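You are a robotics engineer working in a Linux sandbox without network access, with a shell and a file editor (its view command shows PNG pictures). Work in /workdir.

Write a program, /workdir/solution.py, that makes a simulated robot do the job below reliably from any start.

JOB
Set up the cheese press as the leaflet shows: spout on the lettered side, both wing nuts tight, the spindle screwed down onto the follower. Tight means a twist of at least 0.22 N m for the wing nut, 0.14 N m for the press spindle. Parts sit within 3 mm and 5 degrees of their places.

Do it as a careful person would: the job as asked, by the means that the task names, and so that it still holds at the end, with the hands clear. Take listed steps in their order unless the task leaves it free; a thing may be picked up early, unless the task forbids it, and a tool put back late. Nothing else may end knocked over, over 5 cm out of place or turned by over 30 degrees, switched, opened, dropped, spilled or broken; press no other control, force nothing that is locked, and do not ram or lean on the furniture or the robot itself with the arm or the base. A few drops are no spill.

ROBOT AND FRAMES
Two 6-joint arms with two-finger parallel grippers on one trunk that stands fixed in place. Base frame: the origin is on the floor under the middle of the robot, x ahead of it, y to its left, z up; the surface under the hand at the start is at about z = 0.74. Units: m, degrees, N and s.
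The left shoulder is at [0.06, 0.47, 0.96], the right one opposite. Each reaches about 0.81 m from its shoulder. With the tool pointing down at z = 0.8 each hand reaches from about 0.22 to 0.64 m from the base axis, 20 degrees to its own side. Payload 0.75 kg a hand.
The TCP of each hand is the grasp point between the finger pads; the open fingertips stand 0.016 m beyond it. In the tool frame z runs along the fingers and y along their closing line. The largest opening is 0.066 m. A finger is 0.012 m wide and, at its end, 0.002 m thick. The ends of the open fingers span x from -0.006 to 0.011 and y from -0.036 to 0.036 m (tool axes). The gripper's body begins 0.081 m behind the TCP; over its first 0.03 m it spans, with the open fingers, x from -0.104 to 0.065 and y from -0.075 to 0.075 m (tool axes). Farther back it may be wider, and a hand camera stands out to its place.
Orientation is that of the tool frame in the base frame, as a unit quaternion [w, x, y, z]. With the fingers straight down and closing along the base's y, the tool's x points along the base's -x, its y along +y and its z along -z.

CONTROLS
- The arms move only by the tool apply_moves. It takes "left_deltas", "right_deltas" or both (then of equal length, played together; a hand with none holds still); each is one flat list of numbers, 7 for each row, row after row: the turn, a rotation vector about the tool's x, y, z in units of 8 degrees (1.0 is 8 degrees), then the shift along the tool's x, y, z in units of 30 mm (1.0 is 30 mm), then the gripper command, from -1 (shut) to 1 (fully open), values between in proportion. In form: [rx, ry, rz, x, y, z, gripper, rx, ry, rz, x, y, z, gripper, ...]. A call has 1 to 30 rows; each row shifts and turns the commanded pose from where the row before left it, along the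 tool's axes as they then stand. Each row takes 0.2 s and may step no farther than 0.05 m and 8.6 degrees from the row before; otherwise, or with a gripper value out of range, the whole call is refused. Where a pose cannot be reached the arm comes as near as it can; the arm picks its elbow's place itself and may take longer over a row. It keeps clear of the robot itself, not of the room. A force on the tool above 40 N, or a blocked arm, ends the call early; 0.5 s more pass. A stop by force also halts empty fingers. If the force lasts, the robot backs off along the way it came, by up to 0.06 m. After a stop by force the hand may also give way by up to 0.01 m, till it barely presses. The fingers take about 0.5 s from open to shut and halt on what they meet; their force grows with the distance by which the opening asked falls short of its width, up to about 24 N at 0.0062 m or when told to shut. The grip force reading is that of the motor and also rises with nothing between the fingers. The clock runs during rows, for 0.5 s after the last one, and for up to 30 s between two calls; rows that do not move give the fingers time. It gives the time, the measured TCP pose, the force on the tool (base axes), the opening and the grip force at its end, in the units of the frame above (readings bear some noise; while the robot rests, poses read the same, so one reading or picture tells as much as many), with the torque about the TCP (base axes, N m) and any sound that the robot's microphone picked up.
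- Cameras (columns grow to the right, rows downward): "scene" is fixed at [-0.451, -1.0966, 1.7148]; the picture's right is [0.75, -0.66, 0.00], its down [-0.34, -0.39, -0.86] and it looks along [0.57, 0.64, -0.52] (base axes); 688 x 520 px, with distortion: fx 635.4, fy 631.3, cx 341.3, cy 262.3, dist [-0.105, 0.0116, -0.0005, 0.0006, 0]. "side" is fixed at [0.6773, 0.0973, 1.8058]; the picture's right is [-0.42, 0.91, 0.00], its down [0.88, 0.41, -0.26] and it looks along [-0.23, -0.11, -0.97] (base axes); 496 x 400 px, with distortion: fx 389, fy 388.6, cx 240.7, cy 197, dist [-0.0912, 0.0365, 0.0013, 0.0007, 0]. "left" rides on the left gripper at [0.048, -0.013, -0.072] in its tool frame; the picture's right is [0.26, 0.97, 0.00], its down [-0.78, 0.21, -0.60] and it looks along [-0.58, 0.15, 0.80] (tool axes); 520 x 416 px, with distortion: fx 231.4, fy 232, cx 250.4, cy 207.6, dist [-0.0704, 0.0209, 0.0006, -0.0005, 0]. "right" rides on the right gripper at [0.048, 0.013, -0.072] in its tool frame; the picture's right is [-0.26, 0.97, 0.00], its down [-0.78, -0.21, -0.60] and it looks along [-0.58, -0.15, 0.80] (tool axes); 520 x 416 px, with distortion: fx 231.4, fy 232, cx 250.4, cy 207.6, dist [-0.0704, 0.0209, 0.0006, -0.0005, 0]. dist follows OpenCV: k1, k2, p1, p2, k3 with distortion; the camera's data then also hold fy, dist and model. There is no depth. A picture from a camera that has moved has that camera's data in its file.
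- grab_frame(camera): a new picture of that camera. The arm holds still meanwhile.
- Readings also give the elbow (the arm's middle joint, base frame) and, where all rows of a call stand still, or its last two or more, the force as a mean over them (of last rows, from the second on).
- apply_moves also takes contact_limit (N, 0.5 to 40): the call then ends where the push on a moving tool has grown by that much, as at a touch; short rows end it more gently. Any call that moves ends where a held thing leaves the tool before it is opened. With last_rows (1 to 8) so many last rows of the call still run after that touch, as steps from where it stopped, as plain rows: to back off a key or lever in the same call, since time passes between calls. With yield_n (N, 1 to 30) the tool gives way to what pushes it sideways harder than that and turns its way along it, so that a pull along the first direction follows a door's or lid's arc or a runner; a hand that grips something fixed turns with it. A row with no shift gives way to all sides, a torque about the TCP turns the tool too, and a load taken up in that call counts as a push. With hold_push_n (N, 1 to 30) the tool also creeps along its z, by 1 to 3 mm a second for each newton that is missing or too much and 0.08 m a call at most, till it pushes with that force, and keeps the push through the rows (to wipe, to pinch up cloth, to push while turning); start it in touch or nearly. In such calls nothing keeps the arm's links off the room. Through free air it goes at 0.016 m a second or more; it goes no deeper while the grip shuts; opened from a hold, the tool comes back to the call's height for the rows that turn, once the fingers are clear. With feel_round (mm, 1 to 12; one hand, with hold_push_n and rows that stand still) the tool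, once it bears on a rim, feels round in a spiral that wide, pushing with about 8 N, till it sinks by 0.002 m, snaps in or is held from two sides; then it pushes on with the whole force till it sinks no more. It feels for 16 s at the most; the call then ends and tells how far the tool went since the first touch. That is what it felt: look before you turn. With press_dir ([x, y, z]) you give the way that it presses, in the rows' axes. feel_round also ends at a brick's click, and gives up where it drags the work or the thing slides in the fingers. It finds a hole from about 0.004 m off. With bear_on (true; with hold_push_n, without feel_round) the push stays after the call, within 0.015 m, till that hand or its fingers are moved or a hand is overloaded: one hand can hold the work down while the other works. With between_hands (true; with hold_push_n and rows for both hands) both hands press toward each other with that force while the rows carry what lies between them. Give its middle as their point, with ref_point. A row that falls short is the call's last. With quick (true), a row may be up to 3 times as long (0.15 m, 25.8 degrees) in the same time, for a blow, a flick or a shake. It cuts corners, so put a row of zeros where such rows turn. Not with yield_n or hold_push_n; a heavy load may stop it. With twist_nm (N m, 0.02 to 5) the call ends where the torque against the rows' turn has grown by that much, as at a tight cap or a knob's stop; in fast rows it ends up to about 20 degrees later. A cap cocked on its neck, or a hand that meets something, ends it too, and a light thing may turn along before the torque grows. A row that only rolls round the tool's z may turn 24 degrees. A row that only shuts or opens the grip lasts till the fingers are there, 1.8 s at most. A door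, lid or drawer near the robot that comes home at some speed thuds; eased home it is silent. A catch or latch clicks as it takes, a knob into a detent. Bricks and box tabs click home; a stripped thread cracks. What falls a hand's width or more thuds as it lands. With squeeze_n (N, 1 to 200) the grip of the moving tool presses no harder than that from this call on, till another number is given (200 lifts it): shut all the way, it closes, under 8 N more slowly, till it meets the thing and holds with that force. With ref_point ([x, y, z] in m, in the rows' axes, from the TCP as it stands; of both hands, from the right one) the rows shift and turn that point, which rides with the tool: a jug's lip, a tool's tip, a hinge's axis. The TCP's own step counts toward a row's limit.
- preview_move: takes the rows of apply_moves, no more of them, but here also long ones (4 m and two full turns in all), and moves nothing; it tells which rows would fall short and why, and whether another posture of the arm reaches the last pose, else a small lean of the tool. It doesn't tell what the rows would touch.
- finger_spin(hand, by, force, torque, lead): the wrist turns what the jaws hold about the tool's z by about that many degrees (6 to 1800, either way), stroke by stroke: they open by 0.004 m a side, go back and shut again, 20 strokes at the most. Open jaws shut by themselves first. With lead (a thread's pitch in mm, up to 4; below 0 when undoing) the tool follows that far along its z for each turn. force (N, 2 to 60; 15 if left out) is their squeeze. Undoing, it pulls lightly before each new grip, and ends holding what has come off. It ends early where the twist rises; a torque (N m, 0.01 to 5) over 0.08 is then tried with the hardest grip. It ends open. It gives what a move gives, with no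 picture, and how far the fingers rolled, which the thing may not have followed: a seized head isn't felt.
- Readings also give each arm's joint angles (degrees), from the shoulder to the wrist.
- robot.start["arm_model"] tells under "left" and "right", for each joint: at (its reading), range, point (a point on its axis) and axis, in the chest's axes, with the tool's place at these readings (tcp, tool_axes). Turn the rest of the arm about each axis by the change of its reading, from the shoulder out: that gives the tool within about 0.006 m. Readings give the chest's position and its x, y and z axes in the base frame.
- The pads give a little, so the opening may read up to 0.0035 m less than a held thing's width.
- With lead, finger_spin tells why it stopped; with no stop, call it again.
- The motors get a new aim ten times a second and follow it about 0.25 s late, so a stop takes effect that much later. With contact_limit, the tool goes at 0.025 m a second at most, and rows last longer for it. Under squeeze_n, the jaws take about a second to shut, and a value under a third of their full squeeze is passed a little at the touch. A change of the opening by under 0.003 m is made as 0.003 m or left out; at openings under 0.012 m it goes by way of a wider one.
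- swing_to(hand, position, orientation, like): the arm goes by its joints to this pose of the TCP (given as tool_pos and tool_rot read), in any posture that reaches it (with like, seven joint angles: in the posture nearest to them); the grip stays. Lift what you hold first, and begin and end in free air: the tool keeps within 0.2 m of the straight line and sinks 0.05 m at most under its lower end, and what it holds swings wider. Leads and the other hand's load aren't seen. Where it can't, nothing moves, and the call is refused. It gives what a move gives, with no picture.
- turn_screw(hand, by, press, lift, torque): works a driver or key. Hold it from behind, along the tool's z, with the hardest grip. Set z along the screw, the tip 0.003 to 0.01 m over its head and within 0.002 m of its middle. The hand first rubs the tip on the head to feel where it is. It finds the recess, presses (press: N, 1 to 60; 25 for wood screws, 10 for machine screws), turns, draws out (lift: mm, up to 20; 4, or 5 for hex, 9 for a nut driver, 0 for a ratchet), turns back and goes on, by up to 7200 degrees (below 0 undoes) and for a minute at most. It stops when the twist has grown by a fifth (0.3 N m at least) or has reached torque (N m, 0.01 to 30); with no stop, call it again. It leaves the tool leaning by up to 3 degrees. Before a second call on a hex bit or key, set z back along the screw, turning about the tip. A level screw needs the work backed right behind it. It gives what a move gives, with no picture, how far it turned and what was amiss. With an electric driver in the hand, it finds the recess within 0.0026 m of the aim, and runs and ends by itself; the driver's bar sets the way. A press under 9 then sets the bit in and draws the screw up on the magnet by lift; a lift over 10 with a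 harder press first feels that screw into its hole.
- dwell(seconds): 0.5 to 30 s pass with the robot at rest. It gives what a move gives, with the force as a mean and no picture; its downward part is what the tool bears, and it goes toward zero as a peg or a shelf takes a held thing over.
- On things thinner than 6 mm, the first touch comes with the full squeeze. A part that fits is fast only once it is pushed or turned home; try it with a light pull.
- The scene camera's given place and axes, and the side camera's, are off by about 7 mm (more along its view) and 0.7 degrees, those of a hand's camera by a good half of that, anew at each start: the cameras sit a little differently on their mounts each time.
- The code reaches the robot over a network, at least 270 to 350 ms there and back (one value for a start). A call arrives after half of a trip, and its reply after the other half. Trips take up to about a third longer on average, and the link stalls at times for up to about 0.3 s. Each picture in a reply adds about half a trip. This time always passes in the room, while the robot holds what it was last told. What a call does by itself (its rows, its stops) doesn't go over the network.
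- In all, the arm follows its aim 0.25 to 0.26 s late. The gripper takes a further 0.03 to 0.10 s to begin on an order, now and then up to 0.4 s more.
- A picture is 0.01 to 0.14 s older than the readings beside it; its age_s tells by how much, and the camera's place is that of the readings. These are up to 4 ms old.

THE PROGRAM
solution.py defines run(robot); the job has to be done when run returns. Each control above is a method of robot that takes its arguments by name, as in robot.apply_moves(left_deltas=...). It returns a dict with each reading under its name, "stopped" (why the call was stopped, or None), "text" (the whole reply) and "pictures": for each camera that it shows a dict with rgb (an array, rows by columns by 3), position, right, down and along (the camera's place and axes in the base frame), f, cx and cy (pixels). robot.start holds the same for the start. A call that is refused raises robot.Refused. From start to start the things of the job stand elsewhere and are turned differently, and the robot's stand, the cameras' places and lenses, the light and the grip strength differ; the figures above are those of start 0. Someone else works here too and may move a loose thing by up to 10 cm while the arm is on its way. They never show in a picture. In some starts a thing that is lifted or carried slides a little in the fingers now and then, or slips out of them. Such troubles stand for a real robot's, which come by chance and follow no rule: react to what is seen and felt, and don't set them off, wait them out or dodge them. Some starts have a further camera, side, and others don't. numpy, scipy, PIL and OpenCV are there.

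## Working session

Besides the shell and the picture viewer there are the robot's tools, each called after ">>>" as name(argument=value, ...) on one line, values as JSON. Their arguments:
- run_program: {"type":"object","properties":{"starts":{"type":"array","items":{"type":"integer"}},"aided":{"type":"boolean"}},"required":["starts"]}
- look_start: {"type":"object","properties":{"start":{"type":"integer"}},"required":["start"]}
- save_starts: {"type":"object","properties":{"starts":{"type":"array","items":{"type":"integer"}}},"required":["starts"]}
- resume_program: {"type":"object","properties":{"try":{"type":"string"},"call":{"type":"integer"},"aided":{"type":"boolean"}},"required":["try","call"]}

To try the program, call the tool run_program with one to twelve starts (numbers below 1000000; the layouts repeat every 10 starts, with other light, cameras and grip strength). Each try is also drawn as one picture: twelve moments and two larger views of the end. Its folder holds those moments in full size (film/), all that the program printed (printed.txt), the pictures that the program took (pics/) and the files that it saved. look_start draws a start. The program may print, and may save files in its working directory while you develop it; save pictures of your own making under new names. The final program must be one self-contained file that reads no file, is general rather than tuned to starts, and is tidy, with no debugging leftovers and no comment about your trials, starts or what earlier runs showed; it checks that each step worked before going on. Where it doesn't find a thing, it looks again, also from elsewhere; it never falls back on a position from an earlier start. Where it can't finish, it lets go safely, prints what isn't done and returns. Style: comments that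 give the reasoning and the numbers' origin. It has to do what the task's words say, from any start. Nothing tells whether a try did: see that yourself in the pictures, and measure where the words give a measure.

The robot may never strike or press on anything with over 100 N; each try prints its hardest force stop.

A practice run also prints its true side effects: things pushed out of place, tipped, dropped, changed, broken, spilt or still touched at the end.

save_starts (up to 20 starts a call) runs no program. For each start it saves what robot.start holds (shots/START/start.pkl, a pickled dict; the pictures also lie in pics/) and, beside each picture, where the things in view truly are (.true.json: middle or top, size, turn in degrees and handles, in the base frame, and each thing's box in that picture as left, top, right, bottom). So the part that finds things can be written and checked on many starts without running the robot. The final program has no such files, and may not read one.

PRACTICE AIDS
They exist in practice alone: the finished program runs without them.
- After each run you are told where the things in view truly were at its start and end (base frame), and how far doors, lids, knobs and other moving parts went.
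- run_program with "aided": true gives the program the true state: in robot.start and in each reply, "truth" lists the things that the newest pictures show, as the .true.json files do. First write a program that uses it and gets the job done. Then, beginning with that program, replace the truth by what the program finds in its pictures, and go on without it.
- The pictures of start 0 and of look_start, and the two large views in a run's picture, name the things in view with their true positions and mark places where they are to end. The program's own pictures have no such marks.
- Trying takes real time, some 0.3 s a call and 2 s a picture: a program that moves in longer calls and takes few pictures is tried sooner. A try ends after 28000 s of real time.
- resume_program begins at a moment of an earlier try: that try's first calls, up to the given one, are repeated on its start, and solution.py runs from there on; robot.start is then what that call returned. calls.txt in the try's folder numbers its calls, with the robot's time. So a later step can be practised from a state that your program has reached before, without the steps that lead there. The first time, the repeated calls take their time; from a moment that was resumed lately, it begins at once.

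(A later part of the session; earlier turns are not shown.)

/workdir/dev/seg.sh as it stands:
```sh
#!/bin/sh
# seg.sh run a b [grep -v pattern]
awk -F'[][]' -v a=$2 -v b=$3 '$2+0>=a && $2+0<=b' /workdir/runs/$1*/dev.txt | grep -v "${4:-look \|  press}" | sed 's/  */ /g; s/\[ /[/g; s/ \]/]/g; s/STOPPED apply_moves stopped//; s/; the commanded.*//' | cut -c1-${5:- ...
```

```bash
cd /workdir; sh dev/seg.sh 024_start51 381 445 "  press" 170; cat dev/oc.py | head -40
```

```text
[381] TAKE tube right lean 4 [20.8049 57.2677 47.0079 3.7735 72.2195 -24.6506]
[383] look 128 right boa100 tub91
[386] look 129 right boa100 tub95
[392] look 130 right boa100 tub95
[392] took 0.019 [1.2 0.1 3.] [-0.6 1. 0.1]
[394] look 131 right bas95 tra47 mol72 tub98 fol59 tub95
[397] look 132 left bas84 boa93 tra67 mol84 fol71 tip94 tub87
[399] look 133 left bas86 boa91 tra73 mol81 fol63 tip91 tub88
[400] look 134 right bas92 tra53 mol75 tub98 fol55
[400] at tube 219.8 [-3.9 -6.9 -5.2] 0.019 TRUE [0.279, 0.015] z220-345 yaw-69 tilt1
[402] look 135 left bas78 boa91 tra69 mol64 fol54 tip100 tub78
[403] look 136 right bas96 tra52 mol72 tub100 fol51
[403] at tube 209.9 [1. 1.2 3.6] 0.019 TRUE [0.28, 0.016] z210-335 yaw-70 tilt2
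[403] peck [1.2 2.2 2.6] [1.2 0. -0.2]
[405] look 137 left bas64 boa79 tra60 mol63 fol54 tip100 tub90
[406] look 138 right bas95 tra43 mol77 tub98 fol56 tub82
[406] at tube 206.2 [0.4 1.8 1.9] 0.019 TRUE [0.278, 0.013] z208-333 yaw-69 tilt1
[406] peck [0.9 0.2 -1.2] [2.9 -3.4 0.3]
[408] look 139 left bas46 boa60 tra59 mol60 fol40 tub78
[409] look 140 right bas97 tra60 mol62 tub100 fol37 tub100
[409] at tube 202.9 [-3.8 -7.3 -3.4] 0.019 TRUE [0.28, 0.016] z206-332 yaw-69 tilt3
[409] peck [-2.3 -0.9 -4.5] [-0.2 0.5 -0.3]
[411] look 141 left bas88 boa51 tra71 mol92 fol65 tip96 tub66
[412] look 142 right bas77 tra56 mol58 tub98 fol52 tub100
[412] at tube 209.3 [-0.5 -0.4 0.5] 0.019 TRUE [0.281, 0.016] z210-335 yaw-69 tilt2
[412] peck [0.6 -1.1 1.9] [0.7 0.2 0.4]
[414] look 143 left bas86 boa43 tra67 mol87 fol65 tip100 tub68
[415] look 144 right bas96 tra54 mol51 tub100 fol51 tub100
[415] at tube 207.8 [1.3 2. 2.1] 0.019 TRUE [0.28, 0.017] z208-334 yaw-69 tilt2
[415] peck [-0.9 0.4 0.4] [0.6 -0. 0.2]
[417] look 145 left bas89 boa39 tra71 mol87 fol67 tip95 tub68
[418] look 146 right bas95 tra49 mol50 tub100 fol55 tub100
[418] at tube 207.2 [1.1 3.6 2.2] 0.019 TRUE [0.281, 0.018] z208-333 yaw-69 tilt2
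[418] peck [0.2 1.1 -0.1] [0.6 -0.1 0.]
[420] look 147 left bas86 boa35 tra71 mol86 fol60 tip100 tub71
[421] look 148 right bas96 tra63 mol41 tub100 fol55 tub100
[421] at tube 206.7 [1.6 4.1 2.6] 0.019 TRUE [0.28, 0.017] z208-333 yaw-70 tilt2
[421] peck [0.1 -0.1 -0.6] [0.5 -0.1 0.]
[426] look 149 left bas84 boa31 tra73 mol83 fol60 tub84
[427] look 150 right bas95 tra69 mol52 tub100 fol49 tub100
[427] at tube 200.3 [1.3 1.6 8.3] 0.019 TRUE [0.281, 0.018] z201-327 yaw-70 tilt3
[427] pressed [0.5 0.9 -5.] [0.2 0. 0.]
[437]  in row 2 (right hand): the force on the tool passed its limit at 40 N (the readings are from after the stop)
[438] look 151 left bas86 boa42 tra75 mol83 fol52 tub81
[439] look 152 right bas98 tra75 mol44 tub100 fol49 tub100
[439] at tube 183.6 [-3.9 -7.8 -8.3] 0.0185 TRUE [0.28, 0.019] z184-310 yaw-79 tilt5
[444] look 153 left bas80 boa43 tra71 mol83 fol65 tub82
[445] look 154 right bas94 tra77 mol71 tub100 fol50 tub98
[445] at tube 185.3 [-2.1 -5.4 -3.] 0.0661 TRUE [0.28, 0.019] z184-310 yaw-79 tilt5
# oc.py run a b cols scale [kind size]: overlays of the looks between two calls, cropped round a kind of thing
from devlib import *
run=os.path.basename(glob.glob(f'/workdir/runs/{sys.argv[1]}*')[0]);S=snaps(run)
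calls=eval(sys.argv[2]);cols=int(sys.argv[3]);sc=float(sys.argv[4]);kind=sys.argv[5] if len(sys.argv)>5 else None;size=int(sys.argv[6]) if len(sys.argv)>6 else 60
L=pickle.load(open(f'/workdir/runs/{run}/log.pkl','rb'));out=[]
for s in S:
    if s['call'] in calls:
        v=snap_view(s);raw=cv2.imread(s['file'])
        if kind:
            c=[t for t in s['things'] if t[0]==kind];h=[t for t in c if t[2] in('left','right')]
            t=(h or [min(c,key=lambda t:norm(t[1][:3,3]-s['hand'][:3,3]))])[0];uv=v.project(place(t[1],SHAPES[kind].middle)).round().astype(int)
            x0,y0=np.clip(uv-size,0,v.size-2*size)
        else: x0=y0=0
        im=raw[y0:y0+2*size,x0:x0+2*size] if kind else raw;im=cv2.resize(im,None,fx=sc,fy=sc,interpolation=cv2.INTER_CUBIC)
        B=[(SHAPES[n],P) for n,P,_ in s['things'] if n!='tip']
        for n,P,_ in s['things']:
            if n=='leaflet': continue
            for p in v.outline(SHAPES[n],P,[b for b in B if b[1] is not P and not(n=='tip' and b[0] is SHAPES['base'])])[1]:
                q=((p-[x0,y0]+.5)*sc-.5).round().astype(int);cv2.circle(im,tuple(map(int,q)),1 if sc>1.5 else 0,(0,0,255) if n==kind else (255,255,0) if n=='tip' else (0,255,0),-1)
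        cv2.putText(im,f"{s['call']} {s['side'][0]}",(3,14),0,.5,(0,255,255),1);out.append(im)
mont(out,'/workdir/v/o.png',cols,1)
```

```bash
cd /workdir/dev; python3 oc.py 024_start51 "[399,405,408,411,426,438,400,406,409]" 3 1
```

```text
(no output)
```

View /workdir/v/o.png

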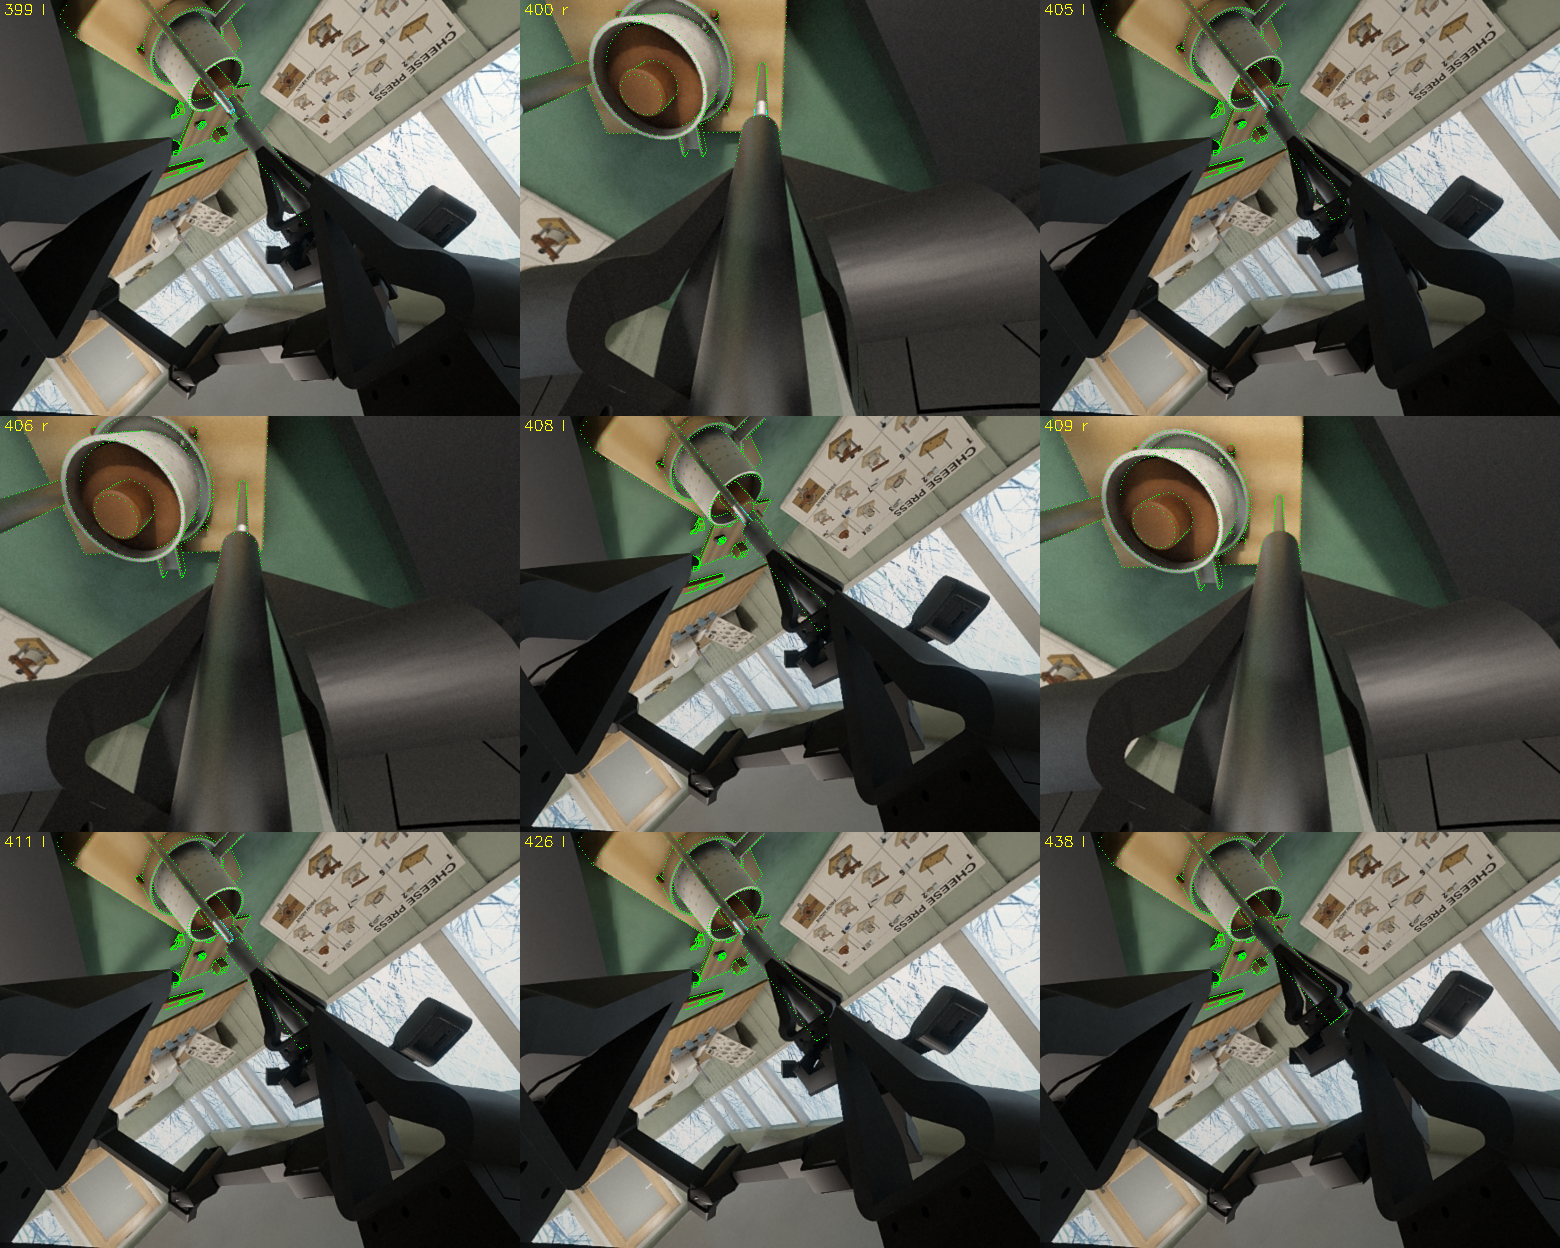

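```bash
cd /workdir; sh dev/seg.sh 024_start56 1240 1570 "look \|  press" 190 | cut -c1-175 | head -120
```

```text
[1242] at nut 195.4 [0.1 -0.2 2.] 0.0442 TRUE [0.272, 0.032] z195-219 yaw120 tilt1
[1242] pressed [-0.4 -0.1 -10.2] [0.3 -0.1 0.]
[1245] at nut 193.2 [-0.5 -0.8 1.6] 0.0442 TRUE [0.272, 0.032] z193-217 yaw121 tilt1
[1252] located 0.752 [-0.3 -0.1 8.5] [-1.1 0.7 151.6] TRUE [0.272, 0.032] z191-214 yaw121 tilt0
[1261] stroke 104.6 [2.9 3.7 -0.1] 0.05 0.022 [2.8 -1. 13.3] [TRUE [0.272, 0.032] z190-214 yaw3 tilt0
[1267] stroke 104.7 [-2.8 -6.6 0.6] 0.05 0.0225 [4.4 -1. 16.4] [TRUE [0.272, 0.032] z190-213 yaw-176 tilt0
[1273] stroke 104.9 [-2.5 -5.9 -2.8] 0.04 0.022 [3.5 -1.2 15.6] [TRUE [0.272, 0.032] z189-212 yaw4 tilt0
[1279] stroke 104.5 [-0.2 -1. 0.7] 0.06 0.0222 [3.7 -0.8 17.5] [TRUE [0.273, 0.032] z189-212 yaw-175 tilt0
[1285] stroke 104.6 [0.3 -0.1 0.9] 0.06 0.0222 [4.5 -1. 18.5] [TRUE [0.273, 0.032] z188-211 yaw7 tilt0
[1291] stroke 105.0 [-5. -9.3 -4.] 0.05 0.022 [1.7 -0.7 18.1] [TRUE [0.273, 0.033] z187-210 yaw-173 tilt0
[1297] stroke 104.8 [-3.5 -7.6 0.3] 0.06 0.0222 [1.9 -0.8 19.] [TRUE [0.273, 0.033] z187-210 yaw7 tilt0
[1303] stroke 104.8 [0. 0. 2.1] 0.08 0.022 [1.8 -0.4 20.6] [TRUE [0.273, 0.033] z186-209 yaw-173 tilt0
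[1309] stroke 104.6 [-3.1 -5.3 0.4] 0.08 0.0222 [2.1 -0.5 21.5] [TRUE [0.273, 0.033] z186-209 yaw8 tilt0
[1315] stroke 104.5 [-5.7 -12. -3.5] 0.07 0.0217 [1.5 -1.1 23.3] [TRUE [0.273, 0.033] z185-208 yaw-168 tilt0
[1321] stroke 104.4 [-5.5 -9.1 -3.] 0.04 0.022 [1.4 -1.3 25.] [TRUE [0.273, 0.033] z184-207 yaw13 tilt0
[1327] stroke 104.7 [0.5 -3. -0.3] 0.05 0.022 [10.8 -4.9 25.4] [TRUE [0.273, 0.033] z184-207 yaw-125 tilt0
[1332]  in row 19 (right hand): the torque grew by the amount asked
[1332] stroke -12.6 [2.5 6.5 3.9] 0.02 0.022 [13.3 -8. 27.] [TRUE [0.273, 0.033] z184-207 yaw170 tilt0
[1333] step -10.5 [-0.6 -2.5 0.8] 0.07 0.022
[1334] step -8.1 [-4.7 -10.6 -3.6] 0.05 0.022
[1335] step -5.4 [-2.9 -5.6 -0.8] 0.02 0.022
[1336] step -2.9 [-4.1 -11.1 -3.5] 0.02 0.022
[1337] step -0.5 [-2.8 -6.1 -0.4] 0.02 0.022
[1338] step 2.1 [-2.7 -5.1 -1.8] -0.06 0.022
[1339] step 4.5 [-3. -6.4 -0.5] 0.02 0.022
[1340] step 7.0 [2.2 3.7 1.6] -0.03 0.022
[1341] step 9.3 [3.9 8.5 4.7] 0.02 0.022
[1342] step 12.2 [0.2 -0.7 0.5] 0.02 0.022
[1343] step 14.5 [1.2 1. -0.1] -0.01 0.022
[1344] step 16.9 [1.5 0.5 -0.1] 0.02 0.022
[1345] step 19.3 [1. -0.4 0.3] 0.03 0.022
[1346] step 21.9 [-0.5 0.5 1.1] 0.05 0.0217
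[1347] step 24.2 [0. -1.4 1.1] 0.05 0.0217
[1348] step 26.9 [-3.3 -6.8 -0.5] 0.03 0.0217
[1349] step 28.9 [3.7 8. 6.9] 0.13 0.0215
[1350] step 31.6 [-3.1 -8.4 -0.2] 0.11 0.0217
[1351] step 34.1 [0.3 -1.2 6.4] 0.16 0.0213
[1352] step 36.4 [0.1 -1.2 6.3] 0.15 0.0213
[1353] step 39.2 [-4.8 -12.6 -3.] 0.1 0.0215
[1354] step 41.1 [0.9 -1.3 6.9] 0.21 0.021
[1355] step 43.2 [-0.3 -1.4 6.3] 0.18 0.021
[1356] step 45.8 [-3.8 -8.9 4.5] 0.19 0.021
[1357] step 48.3 [-5.4 -10.5 3.4] 0.23 0.021
[1358] step 50.8 [-5. -12.6 1.7] 0.21 0.021
[1359] step 53.1 [-3.7 -9.5 3.5] 0.21 0.0208
[1360] step 55.7 [-3.4 -8.6 6.4] 0.26 0.0208
[1361] step 58.2 [-3.6 -8.8 6.1] 0.23 0.0208
[1362] step 60.8 [-4.2 -11.5 4.] 0.26 0.0208
[1363] step 63.2 [-3.4 -8.4 5.8] 0.21 0.0208
[1364] step 65.8 [-0.7 -1.7 8.2] 0.21 0.0208
[1365] step 68.3 [-1.3 -1.1 9.3] 0.23 0.0208
[1366] step 71.0 [-0.2 -1.7 9.1] 0.2 0.0205
[1367] step 73.2 [-0.2 1.8 8.6] 0.22 0.0208
[1368] step 76.1 [-5.6 -11.4 2.9] 0.16 0.021
[1369] step 78.7 [-1. -0.2 8.1] 0.19 0.0205
[1370] step 81.4 [-6.2 -10.8 1.4] 0.18 0.021
[1371] step 83.6 [-1.6 -2. 9.6] 0.15 0.0205
[1372] step 86.4 [-4.6 -7.5 4.9] 0.1 0.0208
[1373] step 88.9 [-5.9 -8.4 1.9] 0.15 0.0208
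[1374] step 91.5 [-5. -7.8 4.3] 0.16 0.0208
[1375] step 93.8 [-5.2 -8.5 4.4] 0.14 0.0208
[1376] step 96.7 [-6.2 -11.1 -0.5] 0.09 0.021
[1377] step 99.2 [-4.2 -5. 1.4] 0.1 0.021
[1378] step 102.2 [-2.8 -4.1 -0.1] 0.04 0.022
[1379] step 104.4 [-3.2 -4.6 0.4] 0.01 0.022
[1380] step 106.9 [-2.4 -5.3 0.1] 0.0 0.022
[1381] step 109.5 [-3. -5.3 -0.1] 0.03 0.022
[1382] step 112.0 [1.7 4.7 3.7] 0.03 0.022
[1383] step 114.7 [-0.2 2.7 3.6] 0.05 0.022
[1384] step 117.0 [2.3 6. 4.9] 0.04 0.022
[1385] step 119.7 [0.9 0.9 1.4] 0.03 0.022
[1386] step 122.0 [-0.6 0. 1.4] 0.02 0.022
[1387] step 124.8 [-2.2 -4.4 -0.3] 0.03 0.022
[1388] step 127.0 [-1.9 -6.8 -1.1] 0.0 0.022
[1389] step 129.7 [0.1 0.7 0.6] -0.0 0.022
[1390] step 132.2 [-0.1 -0.1 1.2] 0.01 0.022
[1391] step 134.7 [-0.7 -3.8 0.4] -0.01 0.022
[1392] step 136.9 [-0.8 -1.8 1.3] 0.03 0.022
[1393] step 139.5 [-0.6 -2.3 -0.8] -0.0 0.022
[1394] step 142.0 [-2.1 -4. -1.4] 0.02 0.022
[1395] step 144.4 [3.7 5.7 1.6] 0.02 0.022
[1396] step 146.8 [-0.2 -1.9 1.4] 0.1 0.0222
[1397] step 149.3 [-0.8 -3.9 0.3] 0.05 0.0222
[1398] step 151.8 [-2.2 -5.4 -1.4] -0.02 0.022
[1399] step 154.4 [-3.9 -11.9 -3.9] 0.0 0.022
[1400] step 156.3 [-3. -5.6 0.1] 0.15 0.0225
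[1401] step 159.1 [-2.2 -4.7 -0.8] 0.05 0.022
[1402] step 161.1 [-1. -3.9 3.] 0.14 0.0222
[1407]  in row 21 (right hand): the torque grew by the amount asked
[1407] stroke 50.5 [0.5 0.7 2.6] 0.08 0.0215 [12.3 -11.5 27.4 TRUE [0.273, 0.035] z184-207 yaw-130 tilt0
[1408] step 52.4 [-1.3 -2.3 1.] 0.1 0.0215
[1409] step 54.9 [-1.6 -4.8 0.7] 0.09 0.0215
[1410] step 57.1 [1.6 3.6 8.8] 0.14 0.021
[1411] step 59.6 [2.4 3.9 9.3] 0.17 0.021
[1412] step 62.0 [-1.5 -1. 5.2] 0.14 0.021
[1413] step 64.4 [0.3 -0.2 6.1] 0.14 0.0208
[1414] step 67.3 [-1.8 -3. 4.] 0.09 0.021
[1415] step 70.7 [-2.6 -6.1 -1.1] 0.02 0.022
[1416] step 73.1 [0. -0.8 0.2] -0.02 0.0222
[1417] step 75.4 [1.5 2.8 1.6] -0.01 0.0222
[1418] step 77.9 [-2.6 -6.5 -1.] -0.01 0.0222
[1419] step 80.4 [-1.8 -5.5 -0.8] 0.03 0.0222
[1420] step 83.1 [-0.8 -3.5 -1.4] 0.0 0.0222
[1421] step 85.4 [-2.1 -4.8 -0.8] 0.04 0.0222
[1422] step 87.9 [3.8 8.6 2.6] 0.02 0.0222
[1423] step 90.7 [-2.1 -2.3 -1.] 0.01 0.0222
[1424] step 93.2 [2.7 6.3 1.5] 0.02 0.0222
[1425] step 95.5 [2. 5.3 1.1] 0.03 0.0222
[1426] step 98.0 [0.6 2.5 0.1] 0.03 0.0222
[1427] step 100.5 [-4.3 -7.4 -2.5] 0.03 0.0222
[1428] step 103.0 [-3.6 -7.1 -3.4] 0.0 0.0222
[1429] step 105.6 [-1. -4.5 -0.3] 0.0 0.0222
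[1430] step 108.2 [2.4 4.3 2.5] 0.01 0.0222
[1431] step 110.6 [3.7 8.6 3.5] 0.02 0.0222
[1432] step 113.0 [3.1 6.6 2.7] -0.01 0.0222
[1433] step 115.4 [2.8 4.5 1.4] 0.02 0.0222
[1434] step 117.7 [2.5 5.1 1.1] 0.0 0.0222
[1435] step 120.6 [3.8 4.4 1.1] 0.03 0.0222
[1436] step 123.0 [2.3 5.6 1.9] 0.05 0.0222
[1437] step 125.3 [2.6 4.1 1.4] 0.02 0.0222
```

```bash
cd /workdir; for r in 50 54 55; do echo == $r; grep -a "stroke\|located" runs/024_start$r/dev.txt | sed 's/  */ /g; s/\[ /[/g' | cut -c1-140 | head -48; done
```

```text
== 50
[823] located 0.8515625 [-0. -0.6 10. ] [0.1 -0.2 150.6] TRUE [0.284, 0.0] z191-214 yaw113 tilt0
[834] stroke 104.5 [0.7 -1.9 0.8] 0.06 0.022 [2.5 0.2 14.9] [TRUE [0.284, 0.0] z191-214 yaw8 tilt0
[840] stroke 104.3 [0.6 0.9 1.3] 0.04 0.0224 [3.8 -0.1 16.8] [TRUE [0.284, 0.0] z190-213 yaw-170 tilt0
[846] stroke 104.4 [2.1 2.2 2.1] 0.05 0.0222 [3.9 0.1 16.8] [TRUE [0.284, 0.0] z189-212 yaw10 tilt0
[852] stroke 104.3 [2.4 3.3 2.3] 0.06 0.0222 [4.3 -0.2 18.3] [TRUE [0.284, 0.0] z189-212 yaw-170 tilt0
[858] stroke 104.6 [-2.8 -8.3 -2.6] 0.08 0.0221 [3.5 -0.3 17.5] [TRUE [0.284, 0.0] z188-211 yaw10 tilt0
[864] stroke 105.0 [1.2 0.8 1.5] 0.04 0.0223 [4. -0.3 18.5] [TRUE [0.284, 0.0] z187-210 yaw-170 tilt0
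[870] stroke 104.7 [0.9 2.8 0. ] 0.09 0.0222 [3.4 -0.2 17.9] [TRUE [0.284, 0.0] z187-210 yaw11 tilt0
[876] stroke 105.0 [-1.9 -4. -1.9] 0.05 0.0221 [4.1 0.3 20.2] [TRUE [0.284, 0.0] z186-209 yaw-169 tilt0
[881] stroke -47.8 [0.4 -0.8 1.4] 0.01 0.0224 [11.2 -5.2 20.6] [TRUE [0.284, 0.001] z186-209 yaw164 tilt0
[970] stroke 104.7 [-0.4 -0.8 -0.1] -0.0 0.0217 [11.7 -8.2 21.2] [TRUE [0.249, -0.018] z186-209 yaw146 tilt0
[976] stroke 104.8 [-2.2 -3.7 -0.7] 0.01 0.0217 [12.4 -8. 21.1] [TRUE [0.249, -0.018] z186-209 yaw139 tilt0
[982] stroke 104.6 [0.6 3. 1. ] 0.02 0.0217 [13. -7.8 21.4] [TRUE [0.249, -0.018] z186-209 yaw139 tilt0
[988] stroke 104.9 [-1. -1.1 -0.2] 0.0 0.0217 [13.2 -8.7 19.1] [TRUE [0.249, -0.018] z186-209 yaw139 tilt0
[994] stroke 104.9 [2.7 5.5 2. ] -0.0 0.0217 [14.1 -8.2 20.6] [TRUE [0.249, -0.018] z186-209 yaw139 tilt0
[1000] stroke 104.9 [0.7 2.3 0.2] -0.01 0.0217 [14.2 -8.7 19. ] [TRUE [0.249, -0.018] z186-209 yaw139 tilt0
[1006] stroke 104.6 [0.5 1.1 0.8] 0.05 0.0217 [15.1 -8.3 20.7] [TRUE [0.249, -0.018] z186-209 yaw139 tilt0
[1012] stroke 104.7 [1. -0.9 0. ] 0.02 0.0217 [15.4 -8.2 20. ] [TRUE [0.249, -0.018] z186-209 yaw139 tilt0
[1018] stroke 104.7 [-3.4 -7.3 -1.9] -0.01 0.0217 [15.8 -9.1 19.3] [TRUE [0.249, -0.018] z186-209 yaw139 tilt0
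[1024] stroke 105.2 [0.7 2.1 2.1] 0.04 0.0217 [16.1 -9.4 18.2] [TRUE [0.249, -0.018] z186-209 yaw139 tilt0
[1030] stroke 105.0 [-0.4 -0.3 -2.6] 0.03 0.0217 [16.9 -9.6 16.7] [TRUE [0.249, -0.018] z186-209 yaw139 tilt0
[1036] stroke 105.2 [0.2 1.5 0.5] 0.02 0.0217 [17.9 -9.6 15.5] [TRUE [0.249, -0.018] z186-209 yaw139 tilt0
[1042] stroke 105.1 [1.3 2.2 0.7] 0.01 0.0217 [18.8 -9.8 14.6] [TRUE [0.249, -0.018] z186-209 yaw139 tilt0
[1048] stroke 105.3 [-2.8 -4.1 -1.9] 0.05 0.0217 [19.1 -9.6 13.6] [TRUE [0.249, -0.018] z186-209 yaw139 tilt0
[1054] stroke 105.6 [-1.2 0.1 -0.5] 0.01 0.0217 [19.6 -9.5 13.3] [TRUE [0.249, -0.018] z186-209 yaw139 tilt0
[1060] stroke 105.4 [-0.5 -0.3 0.1] -0.01 0.0217 [19.7 -9.8 12.2] [TRUE [0.249, -0.018] z186-209 yaw139 tilt0
[1066] stroke 105.4 [-0.1 1.2 0.3] 0.02 0.0217 [21.2 -10.2 11.4 TRUE [0.249, -0.018] z186-209 yaw139 tilt0
[1072] stroke 105.3 [-0.3 -0.4 0.6] 0.03 0.0217 [22.1 -9.9 11.9] [TRUE [0.249, -0.018] z186-209 yaw139 tilt0
[1078] stroke 105.5 [0.9 1.2 0.5] -0.04 0.0217 [23.4 -10.2 11.5 TRUE [0.249, -0.018] z186-209 yaw139 tilt0
[1084] stroke 105.5 [0.2 0.3 -0.2] 0.0 0.0217 [23.9 -10.2 12.4 TRUE [0.249, -0.018] z186-209 yaw139 tilt0
[1090] stroke 105.3 [-3.1 -2.7 -1.4] 0.05 0.0217 [24.1 -11.3 9.9 TRUE [0.249, -0.018] z186-209 yaw139 tilt0
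[1099] located 0.3140495867768595 [0. -0. 10.] [0. 0. 0.] TRUE [0.249, -0.018] z186-209 yaw139 tilt0
[1103] located 0.2894736842105263 [0. -0. 5.] [0.1 -0.2 120. ] TRUE [0.249, -0.018] z186-209 yaw139 tilt0
[1107] located 0.33636363636363636 [-0. 0. -0.] [0.1 -0.1 90. ] TRUE [0.249, -0.018] z186-209 yaw139 tilt0
== 54
[1130] located 0.752 [-0.3 0.4 8.9] [-0.6 -0.6 15.2] TRUE [0.433, -0.105] z191-214 yaw167 tilt0
[1138] stroke 104.4 [-1.2 -2. 0. ] 0.02 0.0227 [1.1 -0.8 13.9] [TRUE [0.433, -0.105] z191-214 yaw161 tilt0
[1144] stroke 104.2 [2.5 1.2 1.3] 0.06 0.022 [1.8 -1.8 13.3] [TRUE [0.433, -0.105] z190-213 yaw-17 tilt0
[1150] stroke 104.3 [-4.3 -5.1 -2. ] 0.06 0.022 [1.3 -1.5 13.3] [TRUE [0.433, -0.105] z190-213 yaw164 tilt0
[1156] stroke 104.3 [2.8 2. 1.2] 0.04 0.0224 [1.3 -1.6 12.5] [TRUE [0.433, -0.105] z189-212 yaw-17 tilt0
[1162] stroke 104.7 [-2.5 -2.6 0. ] 0.05 0.0224 [2.1 -2.2 12.3] [TRUE [0.433, -0.105] z188-211 yaw165 tilt0
[1168] stroke 104.8 [-0.8 -1.7 -0.6] 0.03 0.022 [1.9 -1.9 12.1] [TRUE [0.433, -0.105] z188-211 yaw-16 tilt0
[1174] stroke 104.5 [1.2 1.7 1.5] 0.06 0.0224 [0.9 -1.7 11.7] [TRUE [0.433, -0.105] z187-210 yaw165 tilt0
[1180] stroke 104.4 [3.7 3. 3.5] 0.03 0.022 [1.8 -2.1 12.1] [TRUE [0.433, -0.105] z187-210 yaw-15 tilt0
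[1186] stroke 104.3 [-4.1 -2.7 -0.3] 0.09 0.022 [1.3 -2. 12. ] [TRUE [0.433, -0.105] z186-209 yaw165 tilt0
[1192] stroke 104.4 [-4.7 -3.5 -2.3] 0.04 0.0217 [1.3 -1.8 11.7] [TRUE [0.433, -0.105] z185-208 yaw-15 tilt0
[1198] stroke 104.4 [-5.9 -4.8 -4.1] 0.01 0.0217 [0.9 -1.8 11.7] [TRUE [0.433, -0.105] z185-208 yaw165 tilt0
[1204] stroke 104.3 [-6.4 -5.1 -3. ] 0.02 0.022 [0.1 -1.7 10.4] [TRUE [0.433, -0.105] z184-207 yaw-15 tilt0
[1210] stroke 100.9 [1.5 1.1 1.1] 0.02 0.0224 [-0.2 -1.7 11. ] [TRUE [0.433, -0.105] z183-206 yaw170 tilt0
[1217] located 0.7747747747747747 [-0.6 -0. 2.4] [0.8 0.1 18.2] TRUE [0.433, -0.105] z183-206 yaw169 tilt0
[1307] located 0.6341463414634146 [-0.2 -0.5 8. ] [-1.1 -0.5 137.6] TRUE [0.266, -0.013] z191-214 yaw111 tilt0
[1313] stroke 104.7 [2.1 4.9 1.9] 0.07 0.022 [2.1 -2.5 15.9] [TRUE [0.266, -0.013] z191-214 yaw4 tilt0
[1319] stroke 104.3 [3. 5.8 3.3] 0.06 0.022 [2. -2.8 16.8] [TRUE [0.266, -0.013] z190-213 yaw-175 tilt0
[1325] stroke 104.6 [0.4 -0.3 -0.2] 0.06 0.022 [1.9 -3.1 17.7] [TRUE [0.266, -0.013] z189-212 yaw7 tilt0
[1331] stroke 104.4 [-1.2 -1.4 0.2] 0.05 0.0224 [0.6 -3. 17.6] [TRUE [0.266, -0.013] z189-212 yaw-173 tilt0
[1337] stroke 104.6 [-1.3 -4.3 -1.5] 0.08 0.0217 [-0.1 -3.4 18.3] [TRUE [0.266, -0.013] z188-211 yaw7 tilt0
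[1343] stroke 104.3 [-1.5 -0.3 -1.2] 0.04 0.022 [-0.9 -3.6 18.5] [TRUE [0.266, -0.013] z187-210 yaw-171 tilt0
[1349] stroke 104.6 [-1.5 -2. -0.4] 0.02 0.022 [-1.1 -3.5 18.4] [TRUE [0.266, -0.013] z187-210 yaw9 tilt0
[1355] stroke 104.8 [-0.1 2.4 -0.3] 0.05 0.022 [-2. -3. 18.1] [TRUE [0.266, -0.013] z186-209 yaw-174 tilt0
[1361] stroke 104.4 [1.6 2.1 2.4] 0.04 0.0224 [-0.7 -4.1 18.2] [TRUE [0.266, -0.014] z186-209 yaw10 tilt0
[1367] stroke 104.3 [1.3 1.7 0.2] 0.04 0.022 [-1. -4.1 18.5] [TRUE [0.266, -0.014] z185-208 yaw-170 tilt0
[1373] stroke 104.5 [0.7 0.3 0. ] 0.04 0.022 [-0.8 -4. 18.9] [TRUE [0.266, -0.014] z184-207 yaw10 tilt0
[1379] stroke 104.7 [0.6 1.2 0.2] 0.04 0.0224 [-1.4 -4.4 18.4] [TRUE [0.266, -0.014] z184-207 yaw-170 tilt0
[1384] stroke -24.8 [-0.8 -4.1 -2.3] 0.04 0.022 [-1.6 -1.8 19.3] [TRUE [0.264, -0.015] z183-207 yaw138 tilt0
[1404] located 0.868421052631579 [-0.3 0. 6.4] [-0.2 1.3 134.6] TRUE [0.264, -0.015] z183-206 yaw106 tilt0
[1460] located 0.7310344827586207 [-0.1 0.1 10.1] [0.6 -0.2 19.9] TRUE [0.348, -0.06] z153-227 yaw-120 tilt0
[1469] stroke 104.6 [1.4 0.3 2. ] 0.06 0.0399 [-0.1 -0. 63.3] [TRUE [0.348, -0.06] z152-226 yaw110 tilt0
[1475] stroke 104.6 [-2. -1.8 -0.1] 0.04 0.0395 [0.1 -1.1 62.3] [TRUE [0.348, -0.06] z151-225 yaw-158 tilt0
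[1481] stroke 104.6 [-2. -3.7 0.2] 0.06 0.0403 [-0.9 -0. 62.7] [TRUE [0.348, -0.06] z150-224 yaw-70 tilt0
[1487] stroke 104.4 [-0.7 -0.8 0.4] 0.04 0.0403 [-0.8 -0.1 62.8] [TRUE [0.348, -0.06] z148-222 yaw20 tilt0
[1493] stroke 104.6 [-2.2 -3.3 0. ] 0.05 0.0403 [-0.5 -0.2 63.5] [TRUE [0.348, -0.06] z147-221 yaw110 tilt0
[1499] stroke 104.6 [-1.6 -0.7 0.3] 0.02 0.0403 [-0.6 -0.1 63.6] [TRUE [0.348, -0.06] z146-220 yaw-160 tilt0
[1505] stroke 104.8 [1.2 0.1 -0.4] 0.04 0.0403 [-0.4 -0.2 63.7] [TRUE [0.348, -0.06] z144-218 yaw-70 tilt0
[1511] stroke 104.9 [-2.3 -3.3 0.2] 0.04 0.0403 [-0.5 -0.1 63.8] [TRUE [0.348, -0.06] z143-217 yaw20 tilt0
[1516] stroke -41.7 [1.8 3.4 2.1] -0.2 0.0403 [0.1 0.4 63.8] [TRUE [0.348, -0.06] z143-217 yaw-104 tilt0
[1528] located 0.8181818181818182 [-0.1 0. 0.7] [0.7 -0.2 24.5] TRUE [0.348, -0.06] z142-216 yaw-117 tilt0
== 55
[714] located 0.819672131147541 [-0.5 0.6 7.7] [-0.4 0.2 100.8] TRUE [0.28, -0.19] z191-214 yaw-169 tilt0
[720] stroke 105.1 [1.4 2.2 -0.5] 0.03 0.0219 [0.4 -1.2 13.8] [TRUE [0.28, -0.19] z191-214 yaw171 tilt0
[726] stroke 104.1 [0.6 1.1 -0.2] 0.1 0.0223 [-0.2 -1.5 14.5] [TRUE [0.28, -0.19] z190-213 yaw-7 tilt0
[732] stroke 104.9 [0.3 1.2 0. ] 0.07 0.0214 [-0.1 -1.5 15.2] [TRUE [0.28, -0.19] z190-213 yaw170 tilt0
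[738] stroke 104.1 [-1.5 -0.4 -1.3] 0.11 0.0218 [-1. -1.7 15.5] [TRUE [0.28, -0.19] z189-212 yaw-6 tilt0
[744] stroke 104.1 [0. 0.7 -1.2] 0.06 0.0219 [-1.3 -1.8 15.7] [TRUE [0.28, -0.19] z188-211 yaw175 tilt0
[750] stroke 104.1 [0. -0.4 0. ] 0.06 0.0224 [-1.5 -1.9 16.1] [TRUE [0.28, -0.19] z188-211 yaw-4 tilt0
[756] stroke 104.3 [1.8 2.3 0.1] 0.05 0.0221 [-1.4 -1.7 16.3] [TRUE [0.28, -0.191] z187-210 yaw176 tilt0
[762] stroke 104.1 [0.2 1.4 -1.4] 0.06 0.0221 [-1.6 -2.1 16.3] [TRUE [0.28, -0.191] z186-209 yaw-4 tilt0
[768] stroke 104.3 [1.3 3. 0.4] 0.04 0.0221 [-2.3 -1.3 16.2] [TRUE [0.28, -0.191] z186-209 yaw174 tilt0
[774] stroke 104.2 [0.4 0. -1.9] 0.05 0.0219 [-1.5 -2. 15.9] [TRUE [0.28, -0.191] z185-208 yaw-5 tilt0
[780] stroke 104.0 [0.2 -0.9 -0.4] 0.03 0.0221 [-1.8 -3.1 16.2] [TRUE [0.279, -0.192] z185-208 yaw177 tilt0
[786] stroke 104.2 [-1.3 -1.5 -2. ] 0.07 0.0219 [-1.9 -3.1 16.3] [TRUE [0.279, -0.192] z184-207 yaw-4 tilt0
[792] stroke 82.4 [1. 1.7 2.2] 0.07 0.0224 [-1.3 -3.6 16.5] [TRUE [0.279, -0.192] z183-206 yaw-161 tilt0
[801] located 0.8454545454545455 [-0.2 0.6 0.4] [0.5 -0.1 104.7] TRUE [0.279, -0.192] z183-206 yaw-167 tilt0
```

```bash
cd /workdir; sh dev/seg.sh 024_start50 876 972 "look \|  press" 200 | cut -c1-200 | head -95 | awk 'NR<30 || NR%4==0'
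```

```text
[876] stroke 105.0 [-1.9 -4. -1.9] 0.05 0.0221 [4.1 0.3 20.2] [TRUE [0.284, 0.0] z186-209 yaw-169 tilt0
[881]  in row 14 (right hand): the torque grew by the amount asked
[881] stroke -47.8 [0.4 -0.8 1.4] 0.01 0.0224 [11.2 -5.2 20.6] [TRUE [0.284, 0.001] z186-209 yaw164 tilt0
[882] step -45.9 [-3.7 -9.2 -0.2] 0.06 0.0224
[883] step -43.6 [-2.7 -7.5 0.6] 0.1 0.0224
[884] step -41.3 [-3.1 -7.8 -2.4] 0.06 0.0226
[885] step -38.5 [2. 1.9 5.1] 0.07 0.0226
[886] step -36.4 [2.4 0.6 4.8] 0.09 0.0226
[887] step -33.7 [-1.3 -4.2 3.3] 0.14 0.0226
[888]  in row 1 (right hand): the held thing left the tool
[888] step -31.6 [0.2 -0.5 1.7] 0.02 0.0222
[889] step -29.5 [1.9 1.9 3.8] 0.07 0.0221
[890] step -27.3 [-1.9 -3.8 1.3] 0.06 0.022
[891] step -24.5 [-4.2 -8.4 -2.] 0.1 0.0218
[892] step -22.5 [-2.3 -6.3 2.5] 0.13 0.0222
[893] step -19.9 [1.7 1.6 8.4] 0.11 0.0222
[894] step -17.5 [-1.8 -5.8 3.2] 0.16 0.0221
[895] step -14.7 [-1.3 -3.7 3.3] 0.11 0.0221
[896] step -12.6 [-2.3 -4.7 2.8] 0.16 0.022
[897] step -10.3 [-1.1 -4.5 5.8] 0.18 0.022
[898] step -7.6 [-5.4 -10. 1.3] 0.16 0.0218
[899] step -5.3 [-5.2 -12. -0.2] 0.16 0.0218
[900] step -2.6 [-4.4 -10.4 3.4] 0.15 0.0218
[901] step -0.3 [-4.9 -10.7 3.7] 0.17 0.0217
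[902] step 2.6 [-3.6 -7.5 5.7] 0.2 0.0217
[903] step 4.6 [-4.1 -8.8 6.3] 0.21 0.0215
[904] step 7.4 [-0.1 0.1 8.3] 0.15 0.0216
[905] step 9.6 [-0.9 -3.8 7.7] 0.18 0.0215
[906] step 12.3 [-0.5 -1.1 9.1] 0.15 0.0215
[909] step 19.6 [0.1 -0.7 8.5] 0.14 0.0212
[913] step 30.0 [-3.7 -5. 7.2] 0.18 0.0211
[917] step 40.0 [-7.1 -14.5 -0.4] 0.12 0.0211
[921] step 50.3 [-3.8 -6.1 5.8] 0.12 0.0208
[925] step 60.1 [-2.8 -2.6 7.4] 0.13 0.0208
[929] step 70.2 [-5.2 -4.1 5.1] 0.12 0.0208
[933] step 80.3 [-8.8 -12.6 -0.5] 0.04 0.0208
[937] step 90.3 [-3. 0.4 7.5] 0.08 0.0205
[941] step 100.4 [-4.9 -3.3 5.2] 0.05 0.0205
[945] step 110.7 [-2.2 -7.3 -0.7] 0.0 0.0217
[949] step 120.8 [0.5 -0.3 0.8] -0.01 0.0217
[953] step 130.6 [-0.4 -0.7 1.6] 0.05 0.0217
[957] step 140.9 [-0.8 -2.3 0.8] 0.0 0.0217
[961] step 150.8 [-1.2 -2.1 0.4] 0.03 0.0217
[965] step 160.8 [-1.1 -3.2 -1.4] 0.01 0.0217
```

```bash
cd /workdir; sh dev/seg.sh 024_start54 1200 1218 "look \|  press" 200 | cut -c1-200;  sh dev/seg.sh 024_start54 1379 1408 "look \|  press" 200 | cut -c1-200; sh dev/seg.sh 024_start54 1511 1535 "look \|  press" 200 | cut -c1-200; sh dev/seg.sh 024_start55 786 815 "look \|  press" 200 | cut -c1-200
```

```text
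[1204] stroke 104.3 [-6.4 -5.1 -3.] 0.02 0.022 [0.1 -1.7 10.4] [TRUE [0.433, -0.105] z184-207 yaw-15 tilt0
[1210]  in row 8 (right hand): the torque grew by the amount asked
[1210] stroke 100.9 [1.5 1.1 1.1] 0.02 0.0224 [-0.2 -1.7 11.] [TRUE [0.433, -0.105] z183-206 yaw170 tilt0
[1211] step 101.7 [-2.1 -3.1 0.2] 0.24 0.0224
[1212] step 103.3 [-0.6 -0.8 -0.4] 0.36 0.0227
[1217] located 0.7747747747747747 [-0.6 -0. 2.4] [0.8 0.1 18.2] TRUE [0.433, -0.105] z183-206 yaw169 tilt0
[1379] stroke 104.7 [0.6 1.2 0.2] 0.04 0.0224 [-1.4 -4.4 18.4] [TRUE [0.266, -0.014] z184-207 yaw-170 tilt0
[1384]  in row 17 (right hand): the torque grew by the amount asked
[1384] stroke -24.8 [-0.8 -4.1 -2.3] 0.04 0.022 [-1.6 -1.8 19.3] [TRUE [0.264, -0.015] z183-207 yaw138 tilt0
[1385] step -23.4 [0. 0.1 0.3] 0.09 0.0224
[1386] step -21.3 [0.4 -1.2 -0.5] 0.14 0.0224
[1387] step -18.8 [0.1 -1.1 0.2] 0.19 0.0224
[1388] step -16.8 [0.5 -2.8 -0.5] 0.19 0.0224
[1389] step -14.1 [-0.7 -2.7 0.7] 0.23 0.0224
[1390] step -11.9 [-0.1 -2.4 0.3] 0.22 0.0227
[1391] step -9.1 [1.2 0.3 0.3] 0.19 0.0227
[1392] step -7.0 [0.2 -1. 0.1] 0.21 0.0227
[1393] step -4.0 [-0.5 -1.1 0.] 0.23 0.0227
[1394] step -2.0 [-1.2 -2.3 -0.5] 0.22 0.0227
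[1395] step 0.8 [-2.6 -6. 0.5] 0.24 0.0227
[1396] step 3.2 [0.6 0.7 -0.6] 0.24 0.0227
[1397] step 5.5 [1.2 0.1 0.1] 0.27 0.0227
[1398] step 7.7 [1.8 1.8 1.8] 0.32 0.0227
[1399] step 10.2 [2.6 1.5 1.3] 0.37 0.0227
[1404] located 0.868421052631579 [-0.3 0. 6.4] [-0.2 1.3 134.6] TRUE [0.264, -0.015] z183-206 yaw106 tilt0
[1408] at nut 183.3 [-2.7 -7.4 -3.8] 0.0658 TRUE [0.264, -0.015] z183-206 yaw106 tilt0
[1408] t 3094.8
[1408] CHECKPOINT nuts call 1408
[1511] stroke 104.9 [-2.3 -3.3 0.2] 0.04 0.0403 [-0.5 -0.1 63.8] [TRUE [0.348, -0.06] z143-217 yaw20 tilt0
[1516]  in row 22 (right hand): the torque grew by the amount asked
[1516] stroke -41.7 [1.8 3.4 2.1] -0.2 0.0403 [0.1 0.4 63.8] [TRUE [0.348, -0.06] z143-217 yaw-104 tilt0
[1517] step -41.7 [-1.9 -4.5 -0.7] 0.15 0.0403
[1518] step -39.4 [-2.6 -3.4 0.1] 0.18 0.0403
[1519] step -37.1 [-0.3 -2.3 -0.3] 0.18 0.0403
[1520] step -34.5 [-2.4 -3.4 -0.9] 0.25 0.0403
[1521] step -32.0 [-2.3 -4.2 -0.5] 0.23 0.0403
[1522] step -29.8 [0.1 -1.3 0.1] 0.25 0.0403
[1523] step -27.5 [-2.2 -4.2 0.3] 0.3 0.0403
[1528] located 0.8181818181818182 [-0.1 0. 0.7] [0.7 -0.2 24.5] TRUE [0.348, -0.06] z142-216 yaw-117 tilt0
[1532] at spindle 141.4 [4.3 6.1 1.] 0.0661 TRUE [0.348, -0.06] z142-216 yaw-117 tilt0
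[1532] t 3419.1
[1532] CHECKPOINT spindle call 1532
[1532] ALL DONE
[1535] end 4983 s real 489 cpu
[786] stroke 104.2 [-1.3 -1.5 -2.] 0.07 0.0219 [-1.9 -3.1 16.3] [TRUE [0.279, -0.192] z184-207 yaw-4 tilt0
[792]  in row 6 (right hand): the torque grew by the amount asked
[792] stroke 82.4 [1. 1.7 2.2] 0.07 0.0224 [-1.3 -3.6 16.5] [TRUE [0.279, -0.192] z183-206 yaw-161 tilt0
[793] step 83.4 [2.6 1.9 2.9] 0.2 0.0224
[794] step 85.5 [0.6 1.3 0.] 0.3 0.0224
[795] step 87.8 [0.2 -0.8 -0.3] 0.35 0.0226
[796] step 89.8 [1.1 0. 1.5] 0.42 0.0228
[801] located 0.8454545454545455 [-0.2 0.6 0.4] [0.5 -0.1 104.7] TRUE [0.279, -0.192] z183-206 yaw-167 tilt0
[805] at nut 182.9 [-0.8 0.7 0.8] 0.0658 TRUE [0.279, -0.192] z183-206 yaw-167 tilt0
[805] t 1696.9
[805] CHECKPOINT nut1 call 805
[810] TROUBLE no grasp for the nut 
[813] TROUBLE no grasp for the nut 
```

```bash
cd /workdir/dev; cat rel.py; for r in 54 55 56; do python3 rel.py 024_start$r tray,mold,follower | awk 'NR%1==0' | cut -c1-150 | head -40; done
```

```text
# rel.py RUN: true poses of tray, mold and follower against the base, whenever they change
import pickle,glob,sys,numpy as np
for f in sorted(glob.glob(f'/workdir/runs/{sys.argv[1]}*/log.pkl')):
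    L=pickle.load(open(f,'rb'));T={};last={};out=[]
    for i,(n,k,r) in enumerate(L):
        for t in r.get('truth') or []: T[t['name'].split()[-1]]=t
        if 'base' not in T or n!='grab_frame': continue
        now={t['name'].split()[-1] for t in r.get('truth') or []}
        b=T['base'];a=np.radians(b['yaw']);R=np.array([[np.cos(a),np.sin(a)],[-np.sin(a),np.cos(a)]])
        for nm in T:
            if nm in now and 'base' in now and nm in sys.argv[2].split(','):
                t=T[nm];d=R@(np.array(t['centre'][:2])-b['centre'][:2])*1000
                y=(t['yaw']-b['yaw']+180)%360-180
                v=np.r_[d,y*(nm=='tray'),(t['foot_top_z'][0]-.74)*1000]
                if np.hypot(*d)<35 and (nm not in last or abs(v-last[nm]).max()>1.4): last[nm]=v;out.append(f'{i+1}:{nm[:3]}({d[0]:.0f},{d[1]:.0f}) z{v[3]:.0f}'+(f' y{y:.0f}' if nm=='tray' else ''))
    print(f.split('/')[-2],' '.join(out))
024_start54 431:tra(-0,-22) z65 y1 435:tra(1,-24) z51 y1 438:tra(1,-23) z44 y0 441:tra(-0,-21) z50 y1 444:tra(-1,-21) z35 y1 450:tra(0,-23) z35 y1 475
024_start55 242:tra(3,-19) z67 y0 244:tra(2,-19) z69 y0 246:tra(-3,-20) z60 y0 249:tra(-2,-23) z49 y0 252:tra(-1,-20) z49 y1 255:tra(0,-22) z49 y0 258
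024_start56 156:tra(2,-19) z61 y4 160:tra(0,-21) z55 y1 163:tra(1,-22) z51 y0 166:tra(-0,-22) z47 y1 169:tra(-0,-20) z49 y0 175:tra(1,-22) z35 y1 211:
```

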